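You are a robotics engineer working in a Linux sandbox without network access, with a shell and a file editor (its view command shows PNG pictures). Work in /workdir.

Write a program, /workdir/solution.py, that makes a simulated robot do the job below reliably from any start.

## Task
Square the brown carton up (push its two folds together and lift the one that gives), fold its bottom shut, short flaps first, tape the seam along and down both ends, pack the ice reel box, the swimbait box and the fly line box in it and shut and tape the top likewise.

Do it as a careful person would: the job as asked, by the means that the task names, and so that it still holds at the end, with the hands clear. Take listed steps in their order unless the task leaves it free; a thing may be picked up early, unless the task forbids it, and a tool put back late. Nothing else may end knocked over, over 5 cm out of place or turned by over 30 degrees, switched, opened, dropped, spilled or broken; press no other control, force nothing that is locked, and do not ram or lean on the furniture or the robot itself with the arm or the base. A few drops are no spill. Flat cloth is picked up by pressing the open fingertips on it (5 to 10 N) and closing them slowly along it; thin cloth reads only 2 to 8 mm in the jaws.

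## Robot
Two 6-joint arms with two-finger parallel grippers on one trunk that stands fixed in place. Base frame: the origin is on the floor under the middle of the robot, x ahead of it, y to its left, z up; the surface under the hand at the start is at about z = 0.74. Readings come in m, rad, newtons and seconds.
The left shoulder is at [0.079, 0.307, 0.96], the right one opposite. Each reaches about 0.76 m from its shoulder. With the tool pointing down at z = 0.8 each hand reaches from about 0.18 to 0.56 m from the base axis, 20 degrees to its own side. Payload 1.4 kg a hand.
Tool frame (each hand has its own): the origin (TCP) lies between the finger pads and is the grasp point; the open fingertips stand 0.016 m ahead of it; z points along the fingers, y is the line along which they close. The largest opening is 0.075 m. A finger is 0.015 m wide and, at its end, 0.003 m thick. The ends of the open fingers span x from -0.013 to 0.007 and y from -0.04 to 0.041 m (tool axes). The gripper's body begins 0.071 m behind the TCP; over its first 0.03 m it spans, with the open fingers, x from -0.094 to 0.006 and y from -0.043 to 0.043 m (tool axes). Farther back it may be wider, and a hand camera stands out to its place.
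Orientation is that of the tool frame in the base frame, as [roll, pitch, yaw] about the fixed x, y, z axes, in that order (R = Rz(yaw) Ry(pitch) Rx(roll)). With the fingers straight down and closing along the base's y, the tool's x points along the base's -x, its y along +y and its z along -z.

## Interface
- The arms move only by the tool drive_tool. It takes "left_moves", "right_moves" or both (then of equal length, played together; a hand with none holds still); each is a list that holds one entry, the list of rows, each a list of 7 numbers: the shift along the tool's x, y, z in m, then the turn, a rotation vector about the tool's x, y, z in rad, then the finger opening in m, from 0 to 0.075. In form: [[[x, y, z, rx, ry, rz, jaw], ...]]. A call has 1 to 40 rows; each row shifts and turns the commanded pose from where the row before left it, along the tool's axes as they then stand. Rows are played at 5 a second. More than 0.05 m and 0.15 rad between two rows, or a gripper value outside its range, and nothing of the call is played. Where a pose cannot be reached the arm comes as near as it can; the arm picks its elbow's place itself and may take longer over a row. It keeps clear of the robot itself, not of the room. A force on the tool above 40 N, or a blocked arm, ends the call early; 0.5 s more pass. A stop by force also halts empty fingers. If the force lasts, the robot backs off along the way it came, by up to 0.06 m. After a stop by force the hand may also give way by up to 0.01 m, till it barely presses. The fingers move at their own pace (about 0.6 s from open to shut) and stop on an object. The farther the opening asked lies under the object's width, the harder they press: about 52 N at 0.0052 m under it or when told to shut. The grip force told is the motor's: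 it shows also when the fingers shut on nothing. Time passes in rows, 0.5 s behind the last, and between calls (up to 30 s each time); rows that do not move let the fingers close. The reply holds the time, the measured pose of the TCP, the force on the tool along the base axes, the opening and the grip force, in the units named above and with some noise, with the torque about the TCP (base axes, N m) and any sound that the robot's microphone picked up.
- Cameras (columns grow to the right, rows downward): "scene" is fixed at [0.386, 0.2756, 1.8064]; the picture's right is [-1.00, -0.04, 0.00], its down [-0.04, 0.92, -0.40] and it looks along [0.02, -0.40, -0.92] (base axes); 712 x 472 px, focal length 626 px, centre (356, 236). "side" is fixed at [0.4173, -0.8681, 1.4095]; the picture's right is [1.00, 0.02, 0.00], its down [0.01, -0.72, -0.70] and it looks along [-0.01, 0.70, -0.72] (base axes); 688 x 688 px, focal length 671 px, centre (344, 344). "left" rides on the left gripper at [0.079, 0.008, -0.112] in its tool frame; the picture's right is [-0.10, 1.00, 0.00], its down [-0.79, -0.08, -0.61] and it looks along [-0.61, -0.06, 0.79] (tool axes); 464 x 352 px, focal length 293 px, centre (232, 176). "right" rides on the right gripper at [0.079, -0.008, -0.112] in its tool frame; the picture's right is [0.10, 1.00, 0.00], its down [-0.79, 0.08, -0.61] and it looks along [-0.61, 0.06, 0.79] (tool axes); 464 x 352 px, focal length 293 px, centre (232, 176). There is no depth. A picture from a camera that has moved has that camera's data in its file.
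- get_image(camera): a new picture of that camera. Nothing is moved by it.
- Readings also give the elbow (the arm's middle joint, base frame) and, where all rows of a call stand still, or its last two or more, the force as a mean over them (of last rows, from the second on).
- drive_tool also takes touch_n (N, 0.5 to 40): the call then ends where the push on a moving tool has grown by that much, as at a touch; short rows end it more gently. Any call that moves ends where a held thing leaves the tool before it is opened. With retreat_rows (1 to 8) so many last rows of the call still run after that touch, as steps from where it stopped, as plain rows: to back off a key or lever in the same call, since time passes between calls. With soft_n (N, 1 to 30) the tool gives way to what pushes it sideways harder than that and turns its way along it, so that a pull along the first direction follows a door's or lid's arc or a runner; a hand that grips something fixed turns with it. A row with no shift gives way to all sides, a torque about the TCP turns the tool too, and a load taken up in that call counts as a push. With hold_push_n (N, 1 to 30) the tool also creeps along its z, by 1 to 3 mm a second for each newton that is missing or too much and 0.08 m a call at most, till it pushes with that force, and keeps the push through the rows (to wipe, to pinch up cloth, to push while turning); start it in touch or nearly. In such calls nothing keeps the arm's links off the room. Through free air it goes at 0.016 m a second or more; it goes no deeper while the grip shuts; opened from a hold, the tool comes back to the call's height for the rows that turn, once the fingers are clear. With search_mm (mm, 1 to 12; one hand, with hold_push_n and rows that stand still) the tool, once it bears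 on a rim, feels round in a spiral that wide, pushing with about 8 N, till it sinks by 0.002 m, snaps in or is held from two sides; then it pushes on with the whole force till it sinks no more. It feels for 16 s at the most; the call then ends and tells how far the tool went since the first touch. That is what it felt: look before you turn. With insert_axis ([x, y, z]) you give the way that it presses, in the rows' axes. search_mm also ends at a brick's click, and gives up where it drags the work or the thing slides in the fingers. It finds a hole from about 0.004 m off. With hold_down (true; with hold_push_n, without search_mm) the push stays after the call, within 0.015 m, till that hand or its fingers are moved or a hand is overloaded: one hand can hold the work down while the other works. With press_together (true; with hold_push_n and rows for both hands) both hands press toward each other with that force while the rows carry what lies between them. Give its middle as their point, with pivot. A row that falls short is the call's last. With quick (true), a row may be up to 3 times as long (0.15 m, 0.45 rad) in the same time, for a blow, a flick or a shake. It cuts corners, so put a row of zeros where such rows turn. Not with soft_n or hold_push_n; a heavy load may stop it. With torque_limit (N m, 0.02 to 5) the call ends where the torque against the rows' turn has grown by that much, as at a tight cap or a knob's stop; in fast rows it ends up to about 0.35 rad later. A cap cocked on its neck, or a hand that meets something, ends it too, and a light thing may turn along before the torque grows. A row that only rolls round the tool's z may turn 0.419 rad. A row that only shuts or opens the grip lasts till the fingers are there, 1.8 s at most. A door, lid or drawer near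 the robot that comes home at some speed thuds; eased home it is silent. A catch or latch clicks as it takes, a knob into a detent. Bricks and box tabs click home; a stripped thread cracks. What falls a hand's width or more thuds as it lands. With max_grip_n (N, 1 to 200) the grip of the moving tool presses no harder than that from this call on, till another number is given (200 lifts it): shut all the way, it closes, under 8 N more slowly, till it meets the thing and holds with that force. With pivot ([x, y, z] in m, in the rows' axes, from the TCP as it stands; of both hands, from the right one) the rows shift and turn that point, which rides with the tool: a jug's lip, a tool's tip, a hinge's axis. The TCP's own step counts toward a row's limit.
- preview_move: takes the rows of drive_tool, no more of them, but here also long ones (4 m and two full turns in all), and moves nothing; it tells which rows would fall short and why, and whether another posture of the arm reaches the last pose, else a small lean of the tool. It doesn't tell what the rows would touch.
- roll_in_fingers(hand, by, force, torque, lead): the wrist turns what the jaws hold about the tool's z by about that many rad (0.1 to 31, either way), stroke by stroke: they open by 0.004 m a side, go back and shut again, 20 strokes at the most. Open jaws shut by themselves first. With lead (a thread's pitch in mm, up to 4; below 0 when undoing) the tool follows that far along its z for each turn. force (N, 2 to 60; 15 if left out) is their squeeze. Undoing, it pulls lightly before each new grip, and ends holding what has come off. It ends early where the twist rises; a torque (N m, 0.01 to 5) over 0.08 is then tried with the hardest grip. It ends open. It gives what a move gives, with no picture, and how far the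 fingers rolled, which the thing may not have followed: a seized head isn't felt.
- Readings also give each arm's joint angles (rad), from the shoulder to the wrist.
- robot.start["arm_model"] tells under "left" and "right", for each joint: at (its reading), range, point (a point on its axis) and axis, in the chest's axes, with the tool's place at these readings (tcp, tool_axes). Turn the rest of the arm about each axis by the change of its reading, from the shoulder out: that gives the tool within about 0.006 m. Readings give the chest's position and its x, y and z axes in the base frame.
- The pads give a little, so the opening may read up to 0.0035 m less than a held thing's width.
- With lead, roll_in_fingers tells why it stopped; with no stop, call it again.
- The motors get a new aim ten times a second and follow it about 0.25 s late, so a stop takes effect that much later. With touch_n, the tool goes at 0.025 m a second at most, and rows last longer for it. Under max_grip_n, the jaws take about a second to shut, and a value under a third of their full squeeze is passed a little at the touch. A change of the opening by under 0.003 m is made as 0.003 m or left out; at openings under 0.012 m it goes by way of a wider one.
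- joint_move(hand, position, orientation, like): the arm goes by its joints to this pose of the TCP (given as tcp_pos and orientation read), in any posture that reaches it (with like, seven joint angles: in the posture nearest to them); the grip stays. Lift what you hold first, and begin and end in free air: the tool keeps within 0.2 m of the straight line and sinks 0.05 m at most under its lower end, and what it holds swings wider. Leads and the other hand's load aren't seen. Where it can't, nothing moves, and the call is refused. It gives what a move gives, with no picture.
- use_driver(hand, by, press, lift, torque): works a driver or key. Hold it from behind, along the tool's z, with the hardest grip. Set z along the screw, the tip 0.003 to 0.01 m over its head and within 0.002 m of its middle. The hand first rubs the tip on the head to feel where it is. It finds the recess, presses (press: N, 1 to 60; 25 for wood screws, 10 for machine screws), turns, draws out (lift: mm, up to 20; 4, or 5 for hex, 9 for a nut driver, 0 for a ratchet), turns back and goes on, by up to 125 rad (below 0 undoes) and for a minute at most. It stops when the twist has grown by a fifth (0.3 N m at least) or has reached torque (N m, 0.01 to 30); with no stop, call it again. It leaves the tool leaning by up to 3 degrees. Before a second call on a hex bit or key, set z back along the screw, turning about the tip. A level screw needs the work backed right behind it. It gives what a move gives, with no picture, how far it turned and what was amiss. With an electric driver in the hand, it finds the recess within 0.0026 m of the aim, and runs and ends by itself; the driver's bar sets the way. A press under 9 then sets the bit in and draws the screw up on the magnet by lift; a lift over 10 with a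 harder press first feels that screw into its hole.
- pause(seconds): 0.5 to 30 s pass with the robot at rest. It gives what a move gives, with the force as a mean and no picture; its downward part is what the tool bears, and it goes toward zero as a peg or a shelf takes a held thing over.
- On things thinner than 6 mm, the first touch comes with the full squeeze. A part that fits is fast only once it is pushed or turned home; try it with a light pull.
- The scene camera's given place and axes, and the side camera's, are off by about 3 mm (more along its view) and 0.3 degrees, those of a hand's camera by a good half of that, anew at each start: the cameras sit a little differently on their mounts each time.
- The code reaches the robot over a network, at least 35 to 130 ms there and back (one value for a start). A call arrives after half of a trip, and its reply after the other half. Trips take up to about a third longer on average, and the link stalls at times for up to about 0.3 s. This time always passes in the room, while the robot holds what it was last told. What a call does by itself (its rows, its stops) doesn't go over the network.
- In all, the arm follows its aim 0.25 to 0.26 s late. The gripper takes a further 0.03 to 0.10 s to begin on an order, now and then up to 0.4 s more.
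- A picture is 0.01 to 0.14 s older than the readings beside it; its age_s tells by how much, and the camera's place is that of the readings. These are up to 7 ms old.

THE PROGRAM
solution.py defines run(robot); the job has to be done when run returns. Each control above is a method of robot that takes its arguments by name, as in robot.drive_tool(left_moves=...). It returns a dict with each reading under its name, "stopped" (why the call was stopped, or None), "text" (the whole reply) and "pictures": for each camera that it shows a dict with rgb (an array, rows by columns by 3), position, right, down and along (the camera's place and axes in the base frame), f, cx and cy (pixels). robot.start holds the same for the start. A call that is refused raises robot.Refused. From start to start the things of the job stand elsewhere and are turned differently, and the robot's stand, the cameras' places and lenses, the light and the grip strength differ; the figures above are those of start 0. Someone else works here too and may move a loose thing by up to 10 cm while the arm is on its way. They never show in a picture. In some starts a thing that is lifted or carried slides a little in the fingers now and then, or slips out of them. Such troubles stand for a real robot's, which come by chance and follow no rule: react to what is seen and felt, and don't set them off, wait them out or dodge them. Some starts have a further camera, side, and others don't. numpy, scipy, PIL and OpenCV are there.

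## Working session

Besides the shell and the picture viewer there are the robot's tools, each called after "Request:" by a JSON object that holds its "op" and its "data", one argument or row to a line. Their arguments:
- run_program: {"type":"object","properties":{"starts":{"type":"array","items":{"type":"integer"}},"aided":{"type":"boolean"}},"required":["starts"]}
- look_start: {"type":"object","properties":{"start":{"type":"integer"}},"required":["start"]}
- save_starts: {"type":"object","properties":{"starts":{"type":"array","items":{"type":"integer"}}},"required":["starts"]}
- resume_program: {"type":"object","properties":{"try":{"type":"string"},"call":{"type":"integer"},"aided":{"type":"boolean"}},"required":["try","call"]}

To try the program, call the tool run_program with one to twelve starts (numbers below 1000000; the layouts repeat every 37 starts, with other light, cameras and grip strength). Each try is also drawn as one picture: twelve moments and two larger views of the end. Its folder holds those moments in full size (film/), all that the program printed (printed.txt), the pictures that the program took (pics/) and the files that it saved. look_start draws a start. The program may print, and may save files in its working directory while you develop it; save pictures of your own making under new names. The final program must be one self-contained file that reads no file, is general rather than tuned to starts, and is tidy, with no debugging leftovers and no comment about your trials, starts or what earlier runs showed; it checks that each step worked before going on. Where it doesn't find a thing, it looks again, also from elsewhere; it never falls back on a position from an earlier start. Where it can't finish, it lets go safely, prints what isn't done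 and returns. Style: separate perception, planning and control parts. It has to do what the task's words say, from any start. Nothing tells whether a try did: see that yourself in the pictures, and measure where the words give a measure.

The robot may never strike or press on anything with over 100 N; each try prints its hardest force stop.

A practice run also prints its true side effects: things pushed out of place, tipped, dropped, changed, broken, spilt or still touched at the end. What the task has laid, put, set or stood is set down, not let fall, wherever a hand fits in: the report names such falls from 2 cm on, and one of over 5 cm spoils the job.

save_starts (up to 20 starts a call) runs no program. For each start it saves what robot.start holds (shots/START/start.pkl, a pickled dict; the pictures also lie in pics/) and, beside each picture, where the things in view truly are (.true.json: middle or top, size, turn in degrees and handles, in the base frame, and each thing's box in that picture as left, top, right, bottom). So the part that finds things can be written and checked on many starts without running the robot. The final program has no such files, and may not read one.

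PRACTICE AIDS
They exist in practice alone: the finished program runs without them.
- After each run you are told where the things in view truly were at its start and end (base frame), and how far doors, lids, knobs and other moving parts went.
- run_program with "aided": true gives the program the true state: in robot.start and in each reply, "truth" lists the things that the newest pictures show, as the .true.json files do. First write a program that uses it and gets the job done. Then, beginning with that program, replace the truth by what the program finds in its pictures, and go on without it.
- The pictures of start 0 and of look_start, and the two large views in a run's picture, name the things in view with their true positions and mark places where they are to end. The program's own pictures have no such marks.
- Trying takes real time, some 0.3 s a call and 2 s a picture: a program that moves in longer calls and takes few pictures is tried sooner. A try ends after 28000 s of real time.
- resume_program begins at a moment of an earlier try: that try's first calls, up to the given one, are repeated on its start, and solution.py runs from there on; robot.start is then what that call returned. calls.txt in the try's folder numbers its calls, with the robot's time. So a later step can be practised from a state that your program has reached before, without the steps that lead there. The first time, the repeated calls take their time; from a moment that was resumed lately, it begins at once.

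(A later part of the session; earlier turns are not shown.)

```bash
cd /workdir && sed -n 170,214p src/22_shapes.py; sed -n 228,315p src/32_finding.py; cat dev/gunlog.sh; for d in runs/104_*; do echo == $d; grep -E "DROP|GUNPOSE|PULLED|LAID|PRINT" $d/log.txt | cut -c1-150; done | head -150
```

```text
        return Carton(self.lean, self.upper[order], self.lower[order], self.frame @ pose(axes=rot(np.pi * Z)))

    def rightward(self):
        """The same carton, described with its x toward the robot's right."""
        return self.half_turned() if self.frame[1, 0] > 0 else self

    def like(self, frame):
        """The same carton, described so that it rests as at this pose and is turned least from it."""
        return min(self, self.half_turned(),
                   key=lambda twin: gap(twin.frame, frame)[1] - 4 * twin.frame[2, :3] @ frame[2, :3])

    def other_end(self):
        """The same carton, described with the other end as the one at work."""
        order = [0, 1, 3, 2]
        return Carton(-self.lean, self.lower[order], self.upper[order], self.frame @ pose(axes=rot(np.pi * X)))


def opening_stages(place):
    """The carton lying at a place: squared up, half open and flat."""
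    return [Carton(opened - SHUT, frame=lying(place, opened)) for opened in (85 * DEG, 45 * DEG, FLAT)]


def item(name):
    colour, size = ITEMS[name]
    return Thing(name, {colour: [Block(pose(), size)]}, [Block(pose(), size)])


def tape_gun():
    """Its x runs from the handle to the nose; it lies on its steel plate, with z up."""
    handle = Block(pose(HANDLE), (0.125, 0.022, 0.032))
    nose = [Block(pose((0.107, -0.035, 0)), (0.036, 0.055, 0.058)), Block(pose(ROLLER), (0.024, 0.024, 0.058))]
    plate = Block(pose((0.03, 0, -0.028)), (0.15, 0.058, 0.002))
    rounded_handle = [Block(pose(HANDLE), size) for size in ((0.125, 0.022, 0.026), (0.125, 0.014, 0.034))]
    return Thing(GUN, {"red": rounded_handle + disc(ROLL + 0.0225 * Z, 0.0375, 0.003)},
                 [handle] + nose + disc(ROLL, 0.054, 0.058, strips=3),
                 [plate] + disc(ROLL - 0.004 * Z, 0.052, 0.044, strips=3))


def leaflet():
    """A board that leans back from its lower edge, with a stand behind it."""
    up = swung(Z, X, 24 * DEG)
    board = Block(pose(0.1475 * up, np.column_stack([up, Y, cross(up, Y)])), (0.295, 0.42, 0.002))
    return Thing(LEAFLET, {"paper": [board]}, [board, Block(pose((0.145, 0, 0.1)), (0.11, 0.42, 0.2))])



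def likeliest(views, thing, frames, inset, pitch, count=1):
    """Those of many poses at which the thing's edges lie best within its colour."""
    (colour, blocks), = thing.parts.items()
    points = np.vstack([block.rim(inset, pitch) for block in blocks])
    points = points[np.unique(np.rint(points / (0.7 * pitch)), axis=0, return_index=True)[1]]
    for screen in thing.screens:
        points = points[~screen.hides(frames[0, 2, :3], points)]
    votes = [(view, view.free * np.minimum(2.5 * cv2.blur(view.like(colour), (3, 3)) - 1, 1)) for view in views]
    scores = np.concatenate([sum(view.lookup(vote, view.project(apply(part, points))).sum(axis=-1)
                                 for view, vote in votes)
                             for part in np.array_split(frames, len(frames) // 2000 + 1)])
    chosen = []
    for _ in range(count):
        chosen.append(frames[scores.argmax()])
        distance, angle = gap(frames, chosen[-1])
        scores[(distance < 0.04) & (angle < 25 * DEG)] = -np.inf
    return chosen


def scattered(frame, spots, turns):
    """A pose moved to each spot on the table and turned by each angle."""
    spot, turn = grid(np.arange(len(spots)), turns)
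    return upright(np.column_stack([spots[spot], np.full(len(spot), frame[2, 3])]), turn) @ pose(axes=frame[:3, :3])


def spots_in(xs, ys, pitch):
    return np.column_stack(grid(np.arange(*xs, pitch), np.arange(*ys, pitch)))


def spots_with(views, colour, height, count):
    """The spots above the table at which the views agree best on this colour."""
    spots = spots_in((0.1, 0.9), (-0.85, 0.6), 0.008)
    points = np.column_stack([spots, np.full(len(spots), height)])
    votes = sum(view.lookup(view.free * (cv2.blur(view.like(colour), (5, 5)) - 0.2), view.project(points))
                for view in views)
    best = np.argsort(-votes)[:count]
    return spots[best[votes[best] > 0.2]]


def guesses(views, thing, attitudes):
    """A few likely poses of a thing anywhere on the table, resting in one of these attitudes."""
    (colour, blocks), = thing.parts.items()
    found = []
    for axes in attitudes:
        frame = thing.resting(pose(axes=axes))
        if colour == "card":
            frames = scattered(frame, spots_in((0.2, 0.66), (-0.5, 0.3), 0.015), np.arange(-90, 90, 6) * DEG)
            found += likeliest(views, thing, frames, 0.008, 0.06, count=3)
        elif colour == "paper":
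            frames = scattered(frame, spots_in((0.45, 0.9), (-0.45, 0.2), 0.012), np.arange(-28, 29, 4) * DEG)
            found += likeliest(views, thing, frames, 0.007, 0.03, count=3)
        elif len(spots := spots_with(views, colour, apply(frame, blocks[0].frame[:3, 3])[2], 150)):
            frames = scattered(frame, spots, np.arange(0, 360, 10) * DEG)
            frames = shifted(frames, (frames[:, :3, 3] - apply(frames, blocks[0].frame[:3, 3])) * (1, 1, 0))
            found += likeliest(views, thing, frames, 0.004, 0.012, count=3)
    return [at(thing, frame) for frame in found]


def roll_evidence(views, gun):
    """How much of the gun's roll, as far as its plate leaves that in sight, has the colours of tape and hub."""
    ring = ROLL + 0.045 * swung(X, Y, np.arange(12) * np.pi / 6)
    points = apply(gun.frame, np.vstack([ring - 0.018 * Z, ring + 0.018 * Z]))
    plate = moved(gun.frame, gun.screens[:1], 0.004)
    seen = np.array([view.clear_to(points, plate) for view in views])
    matches = [sample(np.maximum(view.like("tape"), view.like("red")), view.project(points)) for view in views]
    return np.sum(seen * matches) / (seen.sum() + 6)


def find(views, thing, attitudes, hiding):
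    """The best fit of a thing anywhere on the table."""
    narrowing = NARROWING[1:] if thing.name in ITEMS else NARROWING
    fits = [refined(views, guess, hiding, narrowing) for guess in guesses(views, thing, attitudes)]
    for fit in fits if thing.name == GUN else ():
        fit.merit *= roll_evidence(views, fit.thing) ** 2
    return best_fit(fits or [Fit(thing, 0, 0)])


def resting_attitudes(thing):
    """The ways in which a thing may lie on the table."""
    if thing.name in ITEMS:
        return [np.eye(3), rot(SHUT * X), rot(SHUT * Y)]
    if thing.name == GUN:
        return [np.eye(3), GUN_ON_HUB, *GUN_ON_EDGE]
    if thing.is_flat():
        return [thing.frame[:3, :3]]
    return [np.eye(3), rot(SHUT * X), rot(np.pi * X)]

#!/bin/bash
# gunlog.sh RUN [from-drop]
awk -v n=${2:-1} '/DROP/{c++} c>=n' runs/$1/log.txt | grep -E "DROP|GUNPOSE|LAID|PULLED|PRINT|FOUND tape|LOC tape|  ! \[.(stop|heard)" | grep -v "dropped on purpose" | sed -E "s/\[('[a-z]+',? ?)+\] err/err/; s/PRINT trying again:/!!/; s/tape gun //" | awk '/FOUND/{f=$0;next} /GUNPOSE/{sub(/.*GUNPOSE/,"",$0);print f $0;next} {print}' | cut -c1-${3:-175}
== runs/104_start1
[32 62s] GUNPOSE over 0 pitch 0 [0.464, -0.546, 0.769] 10.0 0 [[0.375, -0.579, 0.769]] 
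[296 517s] LAID (0.470,-0.545,0.769,34) 0 1.0
[307 540s] DROP 1 25/32  0.0
PRINT trying again: dropped on purpose
[346 664s] GUNPOSE over 2 pitch 4 [0.48, -0.624, 0.767] 165.0 176 [[0.565, -0.664, 0.761]] 
[357 691s] PULLED tape gun
[374 718s] GUNPOSE over -1 pitch 21 [0.532, -0.481, 0.789] -90.0 90 [[0.532, -0.387, 0.772]] 
[374 718s] LAID (0.540,-0.480,0.799,-87) -1 -0.24
[390 745s] GUNPOSE over 0 pitch 0 [0.519, -0.539, 0.774] -104.0 5 [[0.525, -0.445, 0.78]] 
[390 745s] LAID (0.540,-0.560,0.789,-120) 0 0.94
PRINT trying again: the tape gun is not where it was
[422 789s] PULLED tape gun
[438 812s] LAID (0.470,-0.545,0.769,34) 0 1.0
[450 834s] DROP 2 31/32  0.0
PRINT trying again: dropped on purpose
[466 854s] GUNPOSE over -1 pitch -47 [0.572, -0.383, 0.827] 108.0 90 [[0.587, -0.43, 0.908]] 
[499 904s] GUNPOSE over 0 pitch 0 [0.518, -0.546, 0.773] -106.0 4 [[0.527, -0.452, 0.779]] 
[499 904s] LAID (0.540,-0.560,0.789,-120) 0 0.94
PRINT trying again: the tape gun is not where it was
[548 974s] PULLED tape gun
[559 993s] DROP 3 16/17  0.0
PRINT trying again: dropped on purpose
[576 1016s] GUNPOSE over 2 pitch 4 [0.59, -0.429, 0.767] 148.0 176 [[0.66, -0.493, 0.761]] 
[588 1043s] PULLED tape gun
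[604 1066s] GUNPOSE over -1 pitch 21 [0.522, -0.471, 0.789] -82.0 90 [[0.509, -0.379, 0.772]] 
[604 1066s] LAID (0.540,-0.480,0.799,-87) -1 -0.24
[620 1092s] GUNPOSE over 0 pitch 0 [0.521, -0.543, 0.774] -102.0 4 [[0.523, -0.448, 0.779]] 
[620 1092s] LAID (0.540,-0.560,0.789,-120) 0 0.94
PRINT trying again: the tape gun is not where it was
[651 1136s] PULLED tape gun
[662 1155s] DROP 4 17/18  0.0
PRINT trying again: dropped on purpose
[678 1174s] GUNPOSE over 0 pitch 0 [0.704, -0.52, 0.769] 138.0 0 [[0.785, -0.569, 0.769]] stale
[690 1197s] PULLED tape gun
[701 1213s] PULLED tape gun
[716 1231s] LAID (0.470,-0.545,0.769,46) 0 1.0
[773 1338s] LAID (0.472,-0.546,0.769,47) 0 1.0
PRINT end call 781 t=1351 real=1715 w87 b 90 90 90 90 t 1 0 0? 1 @0.474,-0.122,0.866 y130 t90
== runs/104_start13
[32 79s] GUNPOSE over 0 pitch 0 [0.364, -0.546, 0.769] 10.0 0 [[0.275, -0.579, 0.769]] 
[366 652s] LAID (0.370,-0.545,0.769,34) 0 1.0
[377 675s] DROP 1 22/32  0.0
PRINT trying again: dropped on purpose
[404 718s] GUNPOSE over 2 pitch 4 [0.472, -0.631, 0.767] 132.0 176 [[0.521, -0.713, 0.761]] 
[416 739s] PULLED tape gun
[432 764s] GUNPOSE over -1 pitch 21 [0.36, -0.477, 0.789] -51.0 90 [[0.301, -0.404, 0.772]] 
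[432 764s] LAID (0.380,-0.480,0.799,-42) -1 -0.24
[448 790s] GUNPOSE over 0 pitch 0 [0.428, -0.575, 0.777] -46.0 8 [[0.351, -0.52, 0.787]] 
[448 790s] LAID (0.460,-0.560,0.789,-60) 0 0.94
PRINT trying again: the tape gun is not where it was
[485 839s] LAID (0.345,-0.545,0.769,22) 0 1.0
[496 862s] DROP 2 22/34  0.0
PRINT trying again: dropped on purpose
[523 901s] GUNPOSE over -1 pitch 21 [0.565, -0.493, 0.789] 136.0 90 [[0.632, -0.557, 0.772]] 
[535 924s] GUNPOSE over 2 pitch 4 [0.429, -0.508, 0.767] 59.0 176 [[0.367, -0.579, 0.761]] 
[535 924s] PULLED tape gun
[552 953s] GUNPOSE over -1 pitch 21 [0.484, -0.549, 0.789] -65.0 90 [[0.444, -0.465, 0.772]] 
[552 953s] LAID (0.500,-0.560,0.799,-57) -1 -0.24
[563 973s] PULLED tape gun
[583 1002s] GUNPOSE over 0 pitch 0 [0.433, -0.567, 0.769] -57.0 0 [[0.367, -0.499, 0.769]] 
[583 1002s] LAID (0.460,-0.560,0.789,-60) 0 0.94
[598 1022s] LAID (0.345,-0.545,0.769,22) 0 1.0
[609 1044s] DROP 3 16/34  0.0
PRINT trying again: dropped on purpose
[646 1111s] GUNPOSE over -1 pitch 21 [0.53, -0.628, 0.789] 100.0 90 [[0.547, -0.72, 0.772]] 
[657 1137s] GUNPOSE over 2 pitch 4 [0.415, -0.565, 0.767] 45.0 176 [[0.337, -0.619, 0.761]] 
[657 1137s] PULLED tape gun
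PRINT trying again: the tape gun has slipped out of the fingers
[690 1190s] GUNPOSE over 2 pitch 4 [0.711, -0.511, 0.767] 10.0 176 [[0.616, -0.509, 0.761]] stale
[706 1215s] GUNPOSE over -1 pitch 21 [0.483, -0.553, 0.789] -50.0 90 [[0.423, -0.482, 0.772]] 
[706 1215s] LAID (0.500,-0.560,0.799,-42) -1 -0.24
[725 1244s] GUNPOSE over 0 pitch 0 [0.445, -0.555, 0.769] -54.0 0 [[0.376, -0.489, 0.769]] 
[725 1244s] LAID (0.460,-0.560,0.789,-60) 0 0.94
[740 1264s] LAID (0.345,-0.545,0.769,22) 0 1.0
[751 1284s] DROP 4 9/34  0.0
PRINT trying again: dropped on purpose
[788 1372s] GUNPOSE over 0 pitch 0 [0.47, -0.579, 0.769] 76.0 0 [[0.465, -0.674, 0.769]] 
[804 1396s] LAID (0.370,-0.545,0.769,46) 0 1.0
[862 1506s] LAID (0.371,-0.546,0.769,47) 0 1.0
PRINT end call 872 t=1522 real=1845 w87 b 90 90 90 90 t 0 0 1 0 @0.428,-0.183,0.866 y129 t90
== runs/104_start21
[32 63s] GUNPOSE over 0 pitch 0 [0.464, -0.546, 0.769] 10.0 0 [[0.375, -0.579, 0.769]] 
[311 515s] LAID (0.470,-0.545,0.769,35) 0 1.0
[322 536s] DROP 1 15/34  0.0
PRINT trying again: dropped on purpose
[339 557s] GUNPOSE over -1 pitch 21 [0.6, -0.549, 0.789] 97.0 90 [[0.612, -0.642, 0.772]] stale
[350 579s] GUNPOSE over 2 pitch 4 [0.549, -0.54, 0.767] 89.0 176 [[0.53, -0.633, 0.761]] 
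[350 579s] PULLED tape gun
[363 603s] PULLED tape gun
[381 631s] GUNPOSE over 2 pitch 4 [0.52, -0.552, 0.791] -75.0 90 [[0.495, -0.461, 0.777]] 
[381 631s] LAID (0.540,-0.560,0.799,-87) -1 -0.24
PRINT trying again: stopped in row 22 (right hand): the held thing left the tool; the commanded pose is now the measured one
[418 688s] GUNPOSE over 2 pitch 4 [0.426, -0.352, 0.767] 138.0 176 [[0.484, -0.427, 0.761]] 
[418 688s] LAID (0.540,-0.480,0.799,-42) -1 -0.24
[434 714s] GUNPOSE over 2 pitch 4 [0.518, -0.551, 0.79] -74.0 90 [[0.492, -0.461, 0.774]] 
[434 714s] LAID (0.540,-0.560,0.799,-87) -1 -0.24
PRINT trying again: stopped in row 20 (right hand): the held thing left the tool; the commanded pose is now the measured one
[457 751s] GUNPOSE over -1 pitch -47 [0.485, -0.468, 0.817] 167.0 90 [[0.56, -0.485, 0.873]] 
PRINT trying again: the tape gun is not where it was
[482 788s] GUNPOSE over -1 pitch -47 [0.485, -0.468, 0.817] 167.0 90 [[0.56, -0.485, 0.873]] 
PRINT trying again: the grip has missed the tape gun
[506 826s] GUNPOSE over 2 pitch 4 [0.485, -0.468, 0.817] 167.0 90 [[0.56, -0.485, 0.873]] 
PRINT trying again: the tape gun is not where it was
[528 857s] GUNPOSE over -1 pitch -47 [0.485, -0.468, 0.817] 167.0 90 [[0.56, -0.485, 0.873]] 
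PRINT trying again: the tape gun is not where it was
[554 897s] GUNPOSE over -1 pitch -47 [0.485, -0.468, 0.817] 167.0 90 [[0.56, -0.485, 0.873]] 
PRINT trying again: the grip has missed the tape gun
PRINT FAILED 7 taping the bottom Stuck('too many attempts have failed') achieve:2778<fetch_gun:3142<tape:3162<achieve:2771<seal:3157<run:3426
== runs/104_start26
[37 74s] GUNPOSE over 0 pitch 0 [0.364, -0.596, 0.769] 10.0 0 [[0.275, -0.629, 0.769]] 
[307 546s] DROP 1 24/40  0.0
PRINT trying again: dropped on purpose
[335 587s] GUNPOSE over -1 pitch 21 [0.524, -0.622, 0.789] 96.0 90 [[0.533, -0.715, 0.772]] 
[347 610s] GUNPOSE over 2 pitch 4 [0.416, -0.572, 0.767] 33.0 176 [[0.328, -0.608, 0.761]] 
[347 610s] PULLED tape gun
[366 644s] GUNPOSE over -1 pitch 21 [0.484, -0.52, 0.789] -51.0 90 [[0.426, -0.447, 0.772]] 
[366 644s] LAID (0.500,-0.520,0.799,-42) -1 -0.24
[383 670s] GUNPOSE over -1 pitch 21 [0.491, -0.553, 0.774] -33.0 5 [[0.403, -0.516, 0.78]] 
[383 670s] LAID (0.500,-0.560,0.789,-60) 0 0.94
PRINT trying again: something holds the right hand back
PRINT FAILED 7 taping the bottom Stuck('the tape gun is nowhere to be seen') search:2593<f:3318<f:3318<find_anew:2637<locate:2632<f:3318
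== runs/104_start29
[32 62s] GUNPOSE over 0 pitch 0 [0.514, -0.596, 0.769] 10.0 0 [[0.425, -0.629, 0.769]] stale
[291 497s] LAID (0.495,-0.595,0.769,34) 0 1.0
[302 522s] DROP 1 31/35  0.0
PRINT trying again: dropped on purpose
[318 543s] GUNPOSE over 0 pitch 0 [0.746, -0.448, 0.769] 119.0 0 [[0.807, -0.521, 0.769]] stale
[330 564s] PULLED tape gun
[342 582s] PULLED tape gun
[358 600s] LAID (0.470,-0.545,0.769,47) 0 1.0
[370 622s] DROP 2 28/33  0.0
PRINT trying again: dropped on purpose
[390 647s] GUNPOSE over 2 pitch 4 [0.537, -0.48, 0.767] 115.0 176 [[0.56, -0.572, 0.761]] stale
[415 695s] GUNPOSE over -1 pitch 21 [0.351, -0.391, 0.781] 7.0 90 [[0.264, -0.402, 0.743]] 
[415 695s] LAID (0.380,-0.360,0.799,-27) -1 -0.24
PRINT FAILED 7 taping the bottom Stuck('the tape gun is nowhere to be seen') search:2593<f:3318<f:3318<find_anew:2637<locate:2632<f:3318
== runs/104_start32
[32 65s] GUNPOSE over 0 pitch 0 [0.414, -0.596, 0.769] 10.0 0 [[0.325, -0.629, 0.769]] 
[286 509s] DROP 1 17/37  0.0
PRINT trying again: dropped on purpose
[302 528s] GUNPOSE over -1 pitch 21 [0.578, -0.603, 0.789] 96.0 90 [[0.588, -0.696, 0.772]] stale
[313 552s] GUNPOSE over 2 pitch 4 [0.499, -0.571, 0.767] 55.0 176 [[0.432, -0.638, 0.761]] 
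[313 552s] PULLED tape gun
[333 589s] GUNPOSE over -1 pitch 21 [0.532, -0.595, 0.789] -77.0 90 [[0.511, -0.504, 0.772]] 
[333 589s] LAID (0.540,-0.600,0.799,-72) -1 -0.24
[349 611s] GUNPOSE over 0 pitch 0 [0.513, -0.593, 0.774] -78.0 4 [[0.477, -0.506, 0.779]] 
[349 611s] LAID (0.540,-0.600,0.789,-90) 0 0.94
PRINT trying again: the tape gun is not where it was
[383 659s] LAID (0.420,-0.595,0.769,23) 0 1.0
```

```bash
cd /workdir && grep -n -A12 "^def pressed_along" src/*.py; cat src/42_plan_looks.py | sed -n 1,60p; grep -n -A8 "^def turned\|^def placed" src/10_geometry.py; cat dev/gunmap.py; sed -n 316,352p src/32_finding.py
```

```text
src/43_plan_flat.py:25:def pressed_along(hand, axes, spots, push):
src/43_plan_flat.py-26-    """A stroke in which the fingertips come down on something, slide it through these spots and let go."""
src/43_plan_flat.py-27-    pulls = TABLE_FRICTION * push * unit(np.gradient(spots, axis=0) + 1e-9) - push * Z
src/43_plan_flat.py-28-    spots = np.vstack([spots[0] + 0.03 * Z, spots[0], spots[0], spots, spots[-1], spots[-1], spots[-1] + 0.03 * Z])
src/43_plan_flat.py-29-    forces = np.vstack([np.zeros((2, 3)), -push * Z, pulls, -push * Z, np.zeros((2, 3))])
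src/43_plan_flat.py-30-    return Stroke(hand, placed(lowest_tip(axes), axes, spots), forces)
src/43_plan_flat.py-31-
src/43_plan_flat.py-32-
src/43_plan_flat.py-33-def plan_slide(scene, goal):
src/43_plan_flat.py-34-    """Strokes in which both hands press on top of the carton and slide it toward a pose; and how far it gets."""
src/43_plan_flat.py-35-    carton, axes, plans = scene.carton, attitudes(range(0, 46, 15), 30), []
src/43_plan_flat.py-36-    axes, hull, flat = axes[np.abs(axes[:, 2, 0]) < 0.45], carton.hull(), carton.is_flat()
src/43_plan_flat.py-37-    height = 0.009 if flat else hull.corners()[:, 2].max() - TABLE
# ----------------------------------------------------------------------------------------------
# Planning: where to look from, and where to wait
# ----------------------------------------------------------------------------------------------

@functools.cache
def postures(hand):
    """Many roomy postures of an arm over the table, as joint angles and tool poses."""
    random = np.random.default_rng(0)
    joints = random.uniform(JOINT_LOW + 0.2, JOINT_HIGH - 0.2, (200000, 6))
    joints[:, 0] = SIDE[hand] * random.uniform(-1.3, 0.7, len(joints))
    tools = arm_forward(hand, joints)[0]
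    x, _, z = tools[:, :3, 3].T
    keep = (x > 0.2) & (z > 0.8) & (z < 1.15) & (tools[:, 2, 2] < 0.2)
    keep &= np.abs(arm_posture(hand, tools)[0] - joints).max(axis=-1) < 0.01
    joints, tools = joints[keep], tools[keep]
    keep = own_room(arm_balls(hand, tools, OPEN)) > 0.04
    return joints[keep], tools[keep]


def stride(first, second):
    """How far apart two postures are, by the joint that takes longest."""
    return np.abs((first - second) * (1, 1, 1, 0.6, 0.5, 0.4)).max(axis=-1)


def plan_look(scene, hand, mount, now, other_arm, points, unlike=(), facing=None, distance=0.33):
    """A tool pose from which the hand's camera sees the points: near to the present one and unlike earlier ones.

    Where the points lie on a face, facing is its normal.
    """
    joints, tools = postures(hand)
    cameras = tools @ mount
    across, down, depth = np.moveaxis(apply(inverse(cameras), points), -1, 0)
    seen = (depth > 0.14) & (np.abs(across) < 0.7 * depth) & (down > -0.54 * depth) & (down < 0.2 * depth)
    score = seen.mean(axis=1) - 2 * np.abs(depth.mean(axis=1) - distance)
    score -= 0.15 * stride(joints, arm_posture(hand, now)[0])
    if len(unlike):
        earlier = arm_posture(hand, np.array(unlike))[0]
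        score += 0.5 * np.minimum(np.linalg.norm(joints[:, None] - earlier, axis=-1).min(axis=1), 1.6)
    if facing is not None:
        score += 1.5 * np.minimum(unit(cameras[:, :3, 3] - points.mean(axis=0)) @ facing, 0.75)
    order = np.argsort(-score)[:1500]
    balls = arm_balls(hand, tools[order], OPEN)
    order = order[(clearance(balls, scene.blocks() + [TABLE_BLOCK]) > 0.04) & (apart(balls, other_arm) > 0.25)][:80]
    if not len(order):
        raise NoWay("the arms find no way to take a look")
    hidden = [np.any([block.hides(eye, points) for block in TRUNK + scene.blocks()
                      if block.distance(points).max() > 0.005], axis=0).mean() for eye in cameras[order, :3, 3]]
    return tools[order[np.argmax(score[order] - hidden)]]


def plan_rest(hand, eyes):
    """A pose to wait in, drawn back to the side, that hides little of the work from these fixed cameras."""
    yaw, out, height = grid(SIDE[hand] * np.arange(0.2, 1.3, 0.2), vec(0.2, 0.25), vec(0.96, 1.04, 1.12))
    outward = swung(X, Y, yaw)
    tools = pose(ARM_BASE[hand] * (1, 1, 0) + out[:, None] * outward + height[:, None] * Z,
                 tool_axes(swung(-Z, outward, 3 * (height - 0.9)), -outward))
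    balls = arm_balls(hand, tools, OPEN)[:, PALM.start:]
    score = np.minimum(reach_margin(hand, tools), 0.3) + 5 * np.minimum(own_room(arm_balls(hand, tools, OPEN)), 0.04)
    points = np.column_stack(grid(np.linspace(0.25, 0.55, 5), np.linspace(-0.35, 0.15, 7), (0.76, 0.9)))
    for eye in eyes:
93:def turned(frame, rotvec, about):
94-    return pose(about, rot(rotvec)) @ shifted(frame, -np.asarray(about))
95-
96-
97-def between(first, second, share):
98-    share = np.asarray(share)[..., None]
99-    turn = rotvec_of(first[:3, :3].T @ second[:3, :3])
100-    return pose(first[:3, 3] + share * (second[:3, 3] - first[:3, 3]), first[:3, :3] @ rot(share * turn))
101-
--
116:def placed(point, axes, at):
117-    """The pose with these axes that brings one of its own points to a place."""
118-    return pose(at - dot(axes, np.asarray(point)[..., None, :]), axes)
119-
120-
121-def grid(*ranges):
122-    """All combinations of the values, as one flat array for each range."""
123-    return [values.ravel() for values in np.meshgrid(*ranges, indexing="ij")]
124-
"""gunmap.py RUNDIR N SEED: can the planner recover a fallen gun?  Perfect execution is supposed."""
exec(open('/workdir/dev/load.py').read())
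job=undump(sys.argv[1]+'/state_7.pkl')[0];rig,scene=job.rig,job.scene;rig.calibration.take(rig.calibration.values)
grip=plan_taping(scene)[1].grip;rnd=np.random.default_rng(int(sys.argv[3]));gun=scene.things[GUN];gun=at(tape_gun(),gun.frame)
print('leaf',xyy(scene.things[LEAFLET].frame))
for name,a in zip('ABCDE',resting_attitudes(gun)):
    o=[]
    while len(o)<int(sys.argv[2]):
        f=gun.resting(upright(vec(rnd.uniform(.35,.72),rnd.uniform(-.66,-.25),0),rnd.uniform(-np.pi,np.pi))@pose(axes=a));scene.put(at(gun,f))
        if not len(gun_spots(scene,f[None],0.003)): continue
        steps=''
        for k in range(9):
            f0=scene.things[GUN].frame
            if not quarters_over(f0) and gun_worth(scene,f0,grip)>2*LEAST: steps+='.';break
            try:
                over=quarters_over(f0)
                try:
                    g,goal=plan_righting(scene) if over else plan_gun_shift(scene,gun_stands(scene,job.gun_home,grip));tips=abs((goal@g)[2,1])>.5;steps+='r' if tips else 's'
                    if tips: goal=gun.resting(upright(goal[:3,3],heading(goal[:3,0]))@pose(axes=GUN_ON_EDGE[0] if quarters_over(goal) else np.eye(3)))
                except NoWay:
                    goal=shifted(f0,plan_drag(scene,GUN)[1]);steps+='p'
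                scene.put(at(gun,goal))
            except Mishap as e: steps+='X';break
        o.append(steps if steps[-1]=='.' and len(steps)<6 else f'{steps}({f[0,3]:.2f},{f[1,3]:.2f},{heading(f[:3,0])/DEG:.0f})')
    print(name,' '.join(o),flush=True)

def nearest_twin(thing, frame):
    """Of a thing's poses that look alike, the one that is turned least from this frame."""
    if thing.name == GUN or gap(thing.frame, frame)[1] < SHUT:
        return thing
    twin = at(thing, nudged(thing.frame, (0, 0, np.pi)))
    if thing.name == CARTON and not thing.is_flat():
        twin = thing.half_turned()
    return min(thing, twin, key=lambda other: gap(other.frame, frame)[1])


def right_way_round(views, carton):
    """The flat carton or its half turn, whichever has the slots of its upper layer on dark lines."""
    def darkness(twin):
        along, end, across = grid(np.linspace(0.065, 0.115, 8), [-1, 1], np.linspace(-0.012, 0.012, 17))
        points = apply(twin.place(), np.column_stack([0.04 + across, end * along, np.full(len(end), 0.01)]))
        total = 0
        for view in views:
            light = sample(view.light, view.project(points)).reshape(-1, 17)
            seen = view.clear_to(points, ()).reshape(-1, 17).all(axis=1)
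            total += np.sum(seen * (np.median(light, axis=1) - light.min(axis=1) - 0.2))
        return total

    return max(carton, at(carton, nudged(carton.frame, (0, 0, np.pi))), key=darkness)


def find_table(views):
    """The outline of the part of the table that the views show."""
    xs, ys = np.arange(0.0, 1.0, 0.01), np.arange(-1.0, 0.8, 0.01)
    points = np.column_stack(grid(xs, ys, [TABLE]))
    votes = sum(view.lookup(view.free * (view.like("table") - 0.3), view.project(points)) for view in views)
    patches, count = ndimage.label(ndimage.binary_opening(votes.reshape(len(xs), -1) > 0.2, iterations=2))
    sizes = np.bincount(patches.ravel(), minlength=2)[1:]
    table = np.isin(patches, 1 + np.flatnonzero(sizes > 0.15 * sizes.max())).ravel()
    return ConvexHull(points[table, :2]).equations if count else None
```

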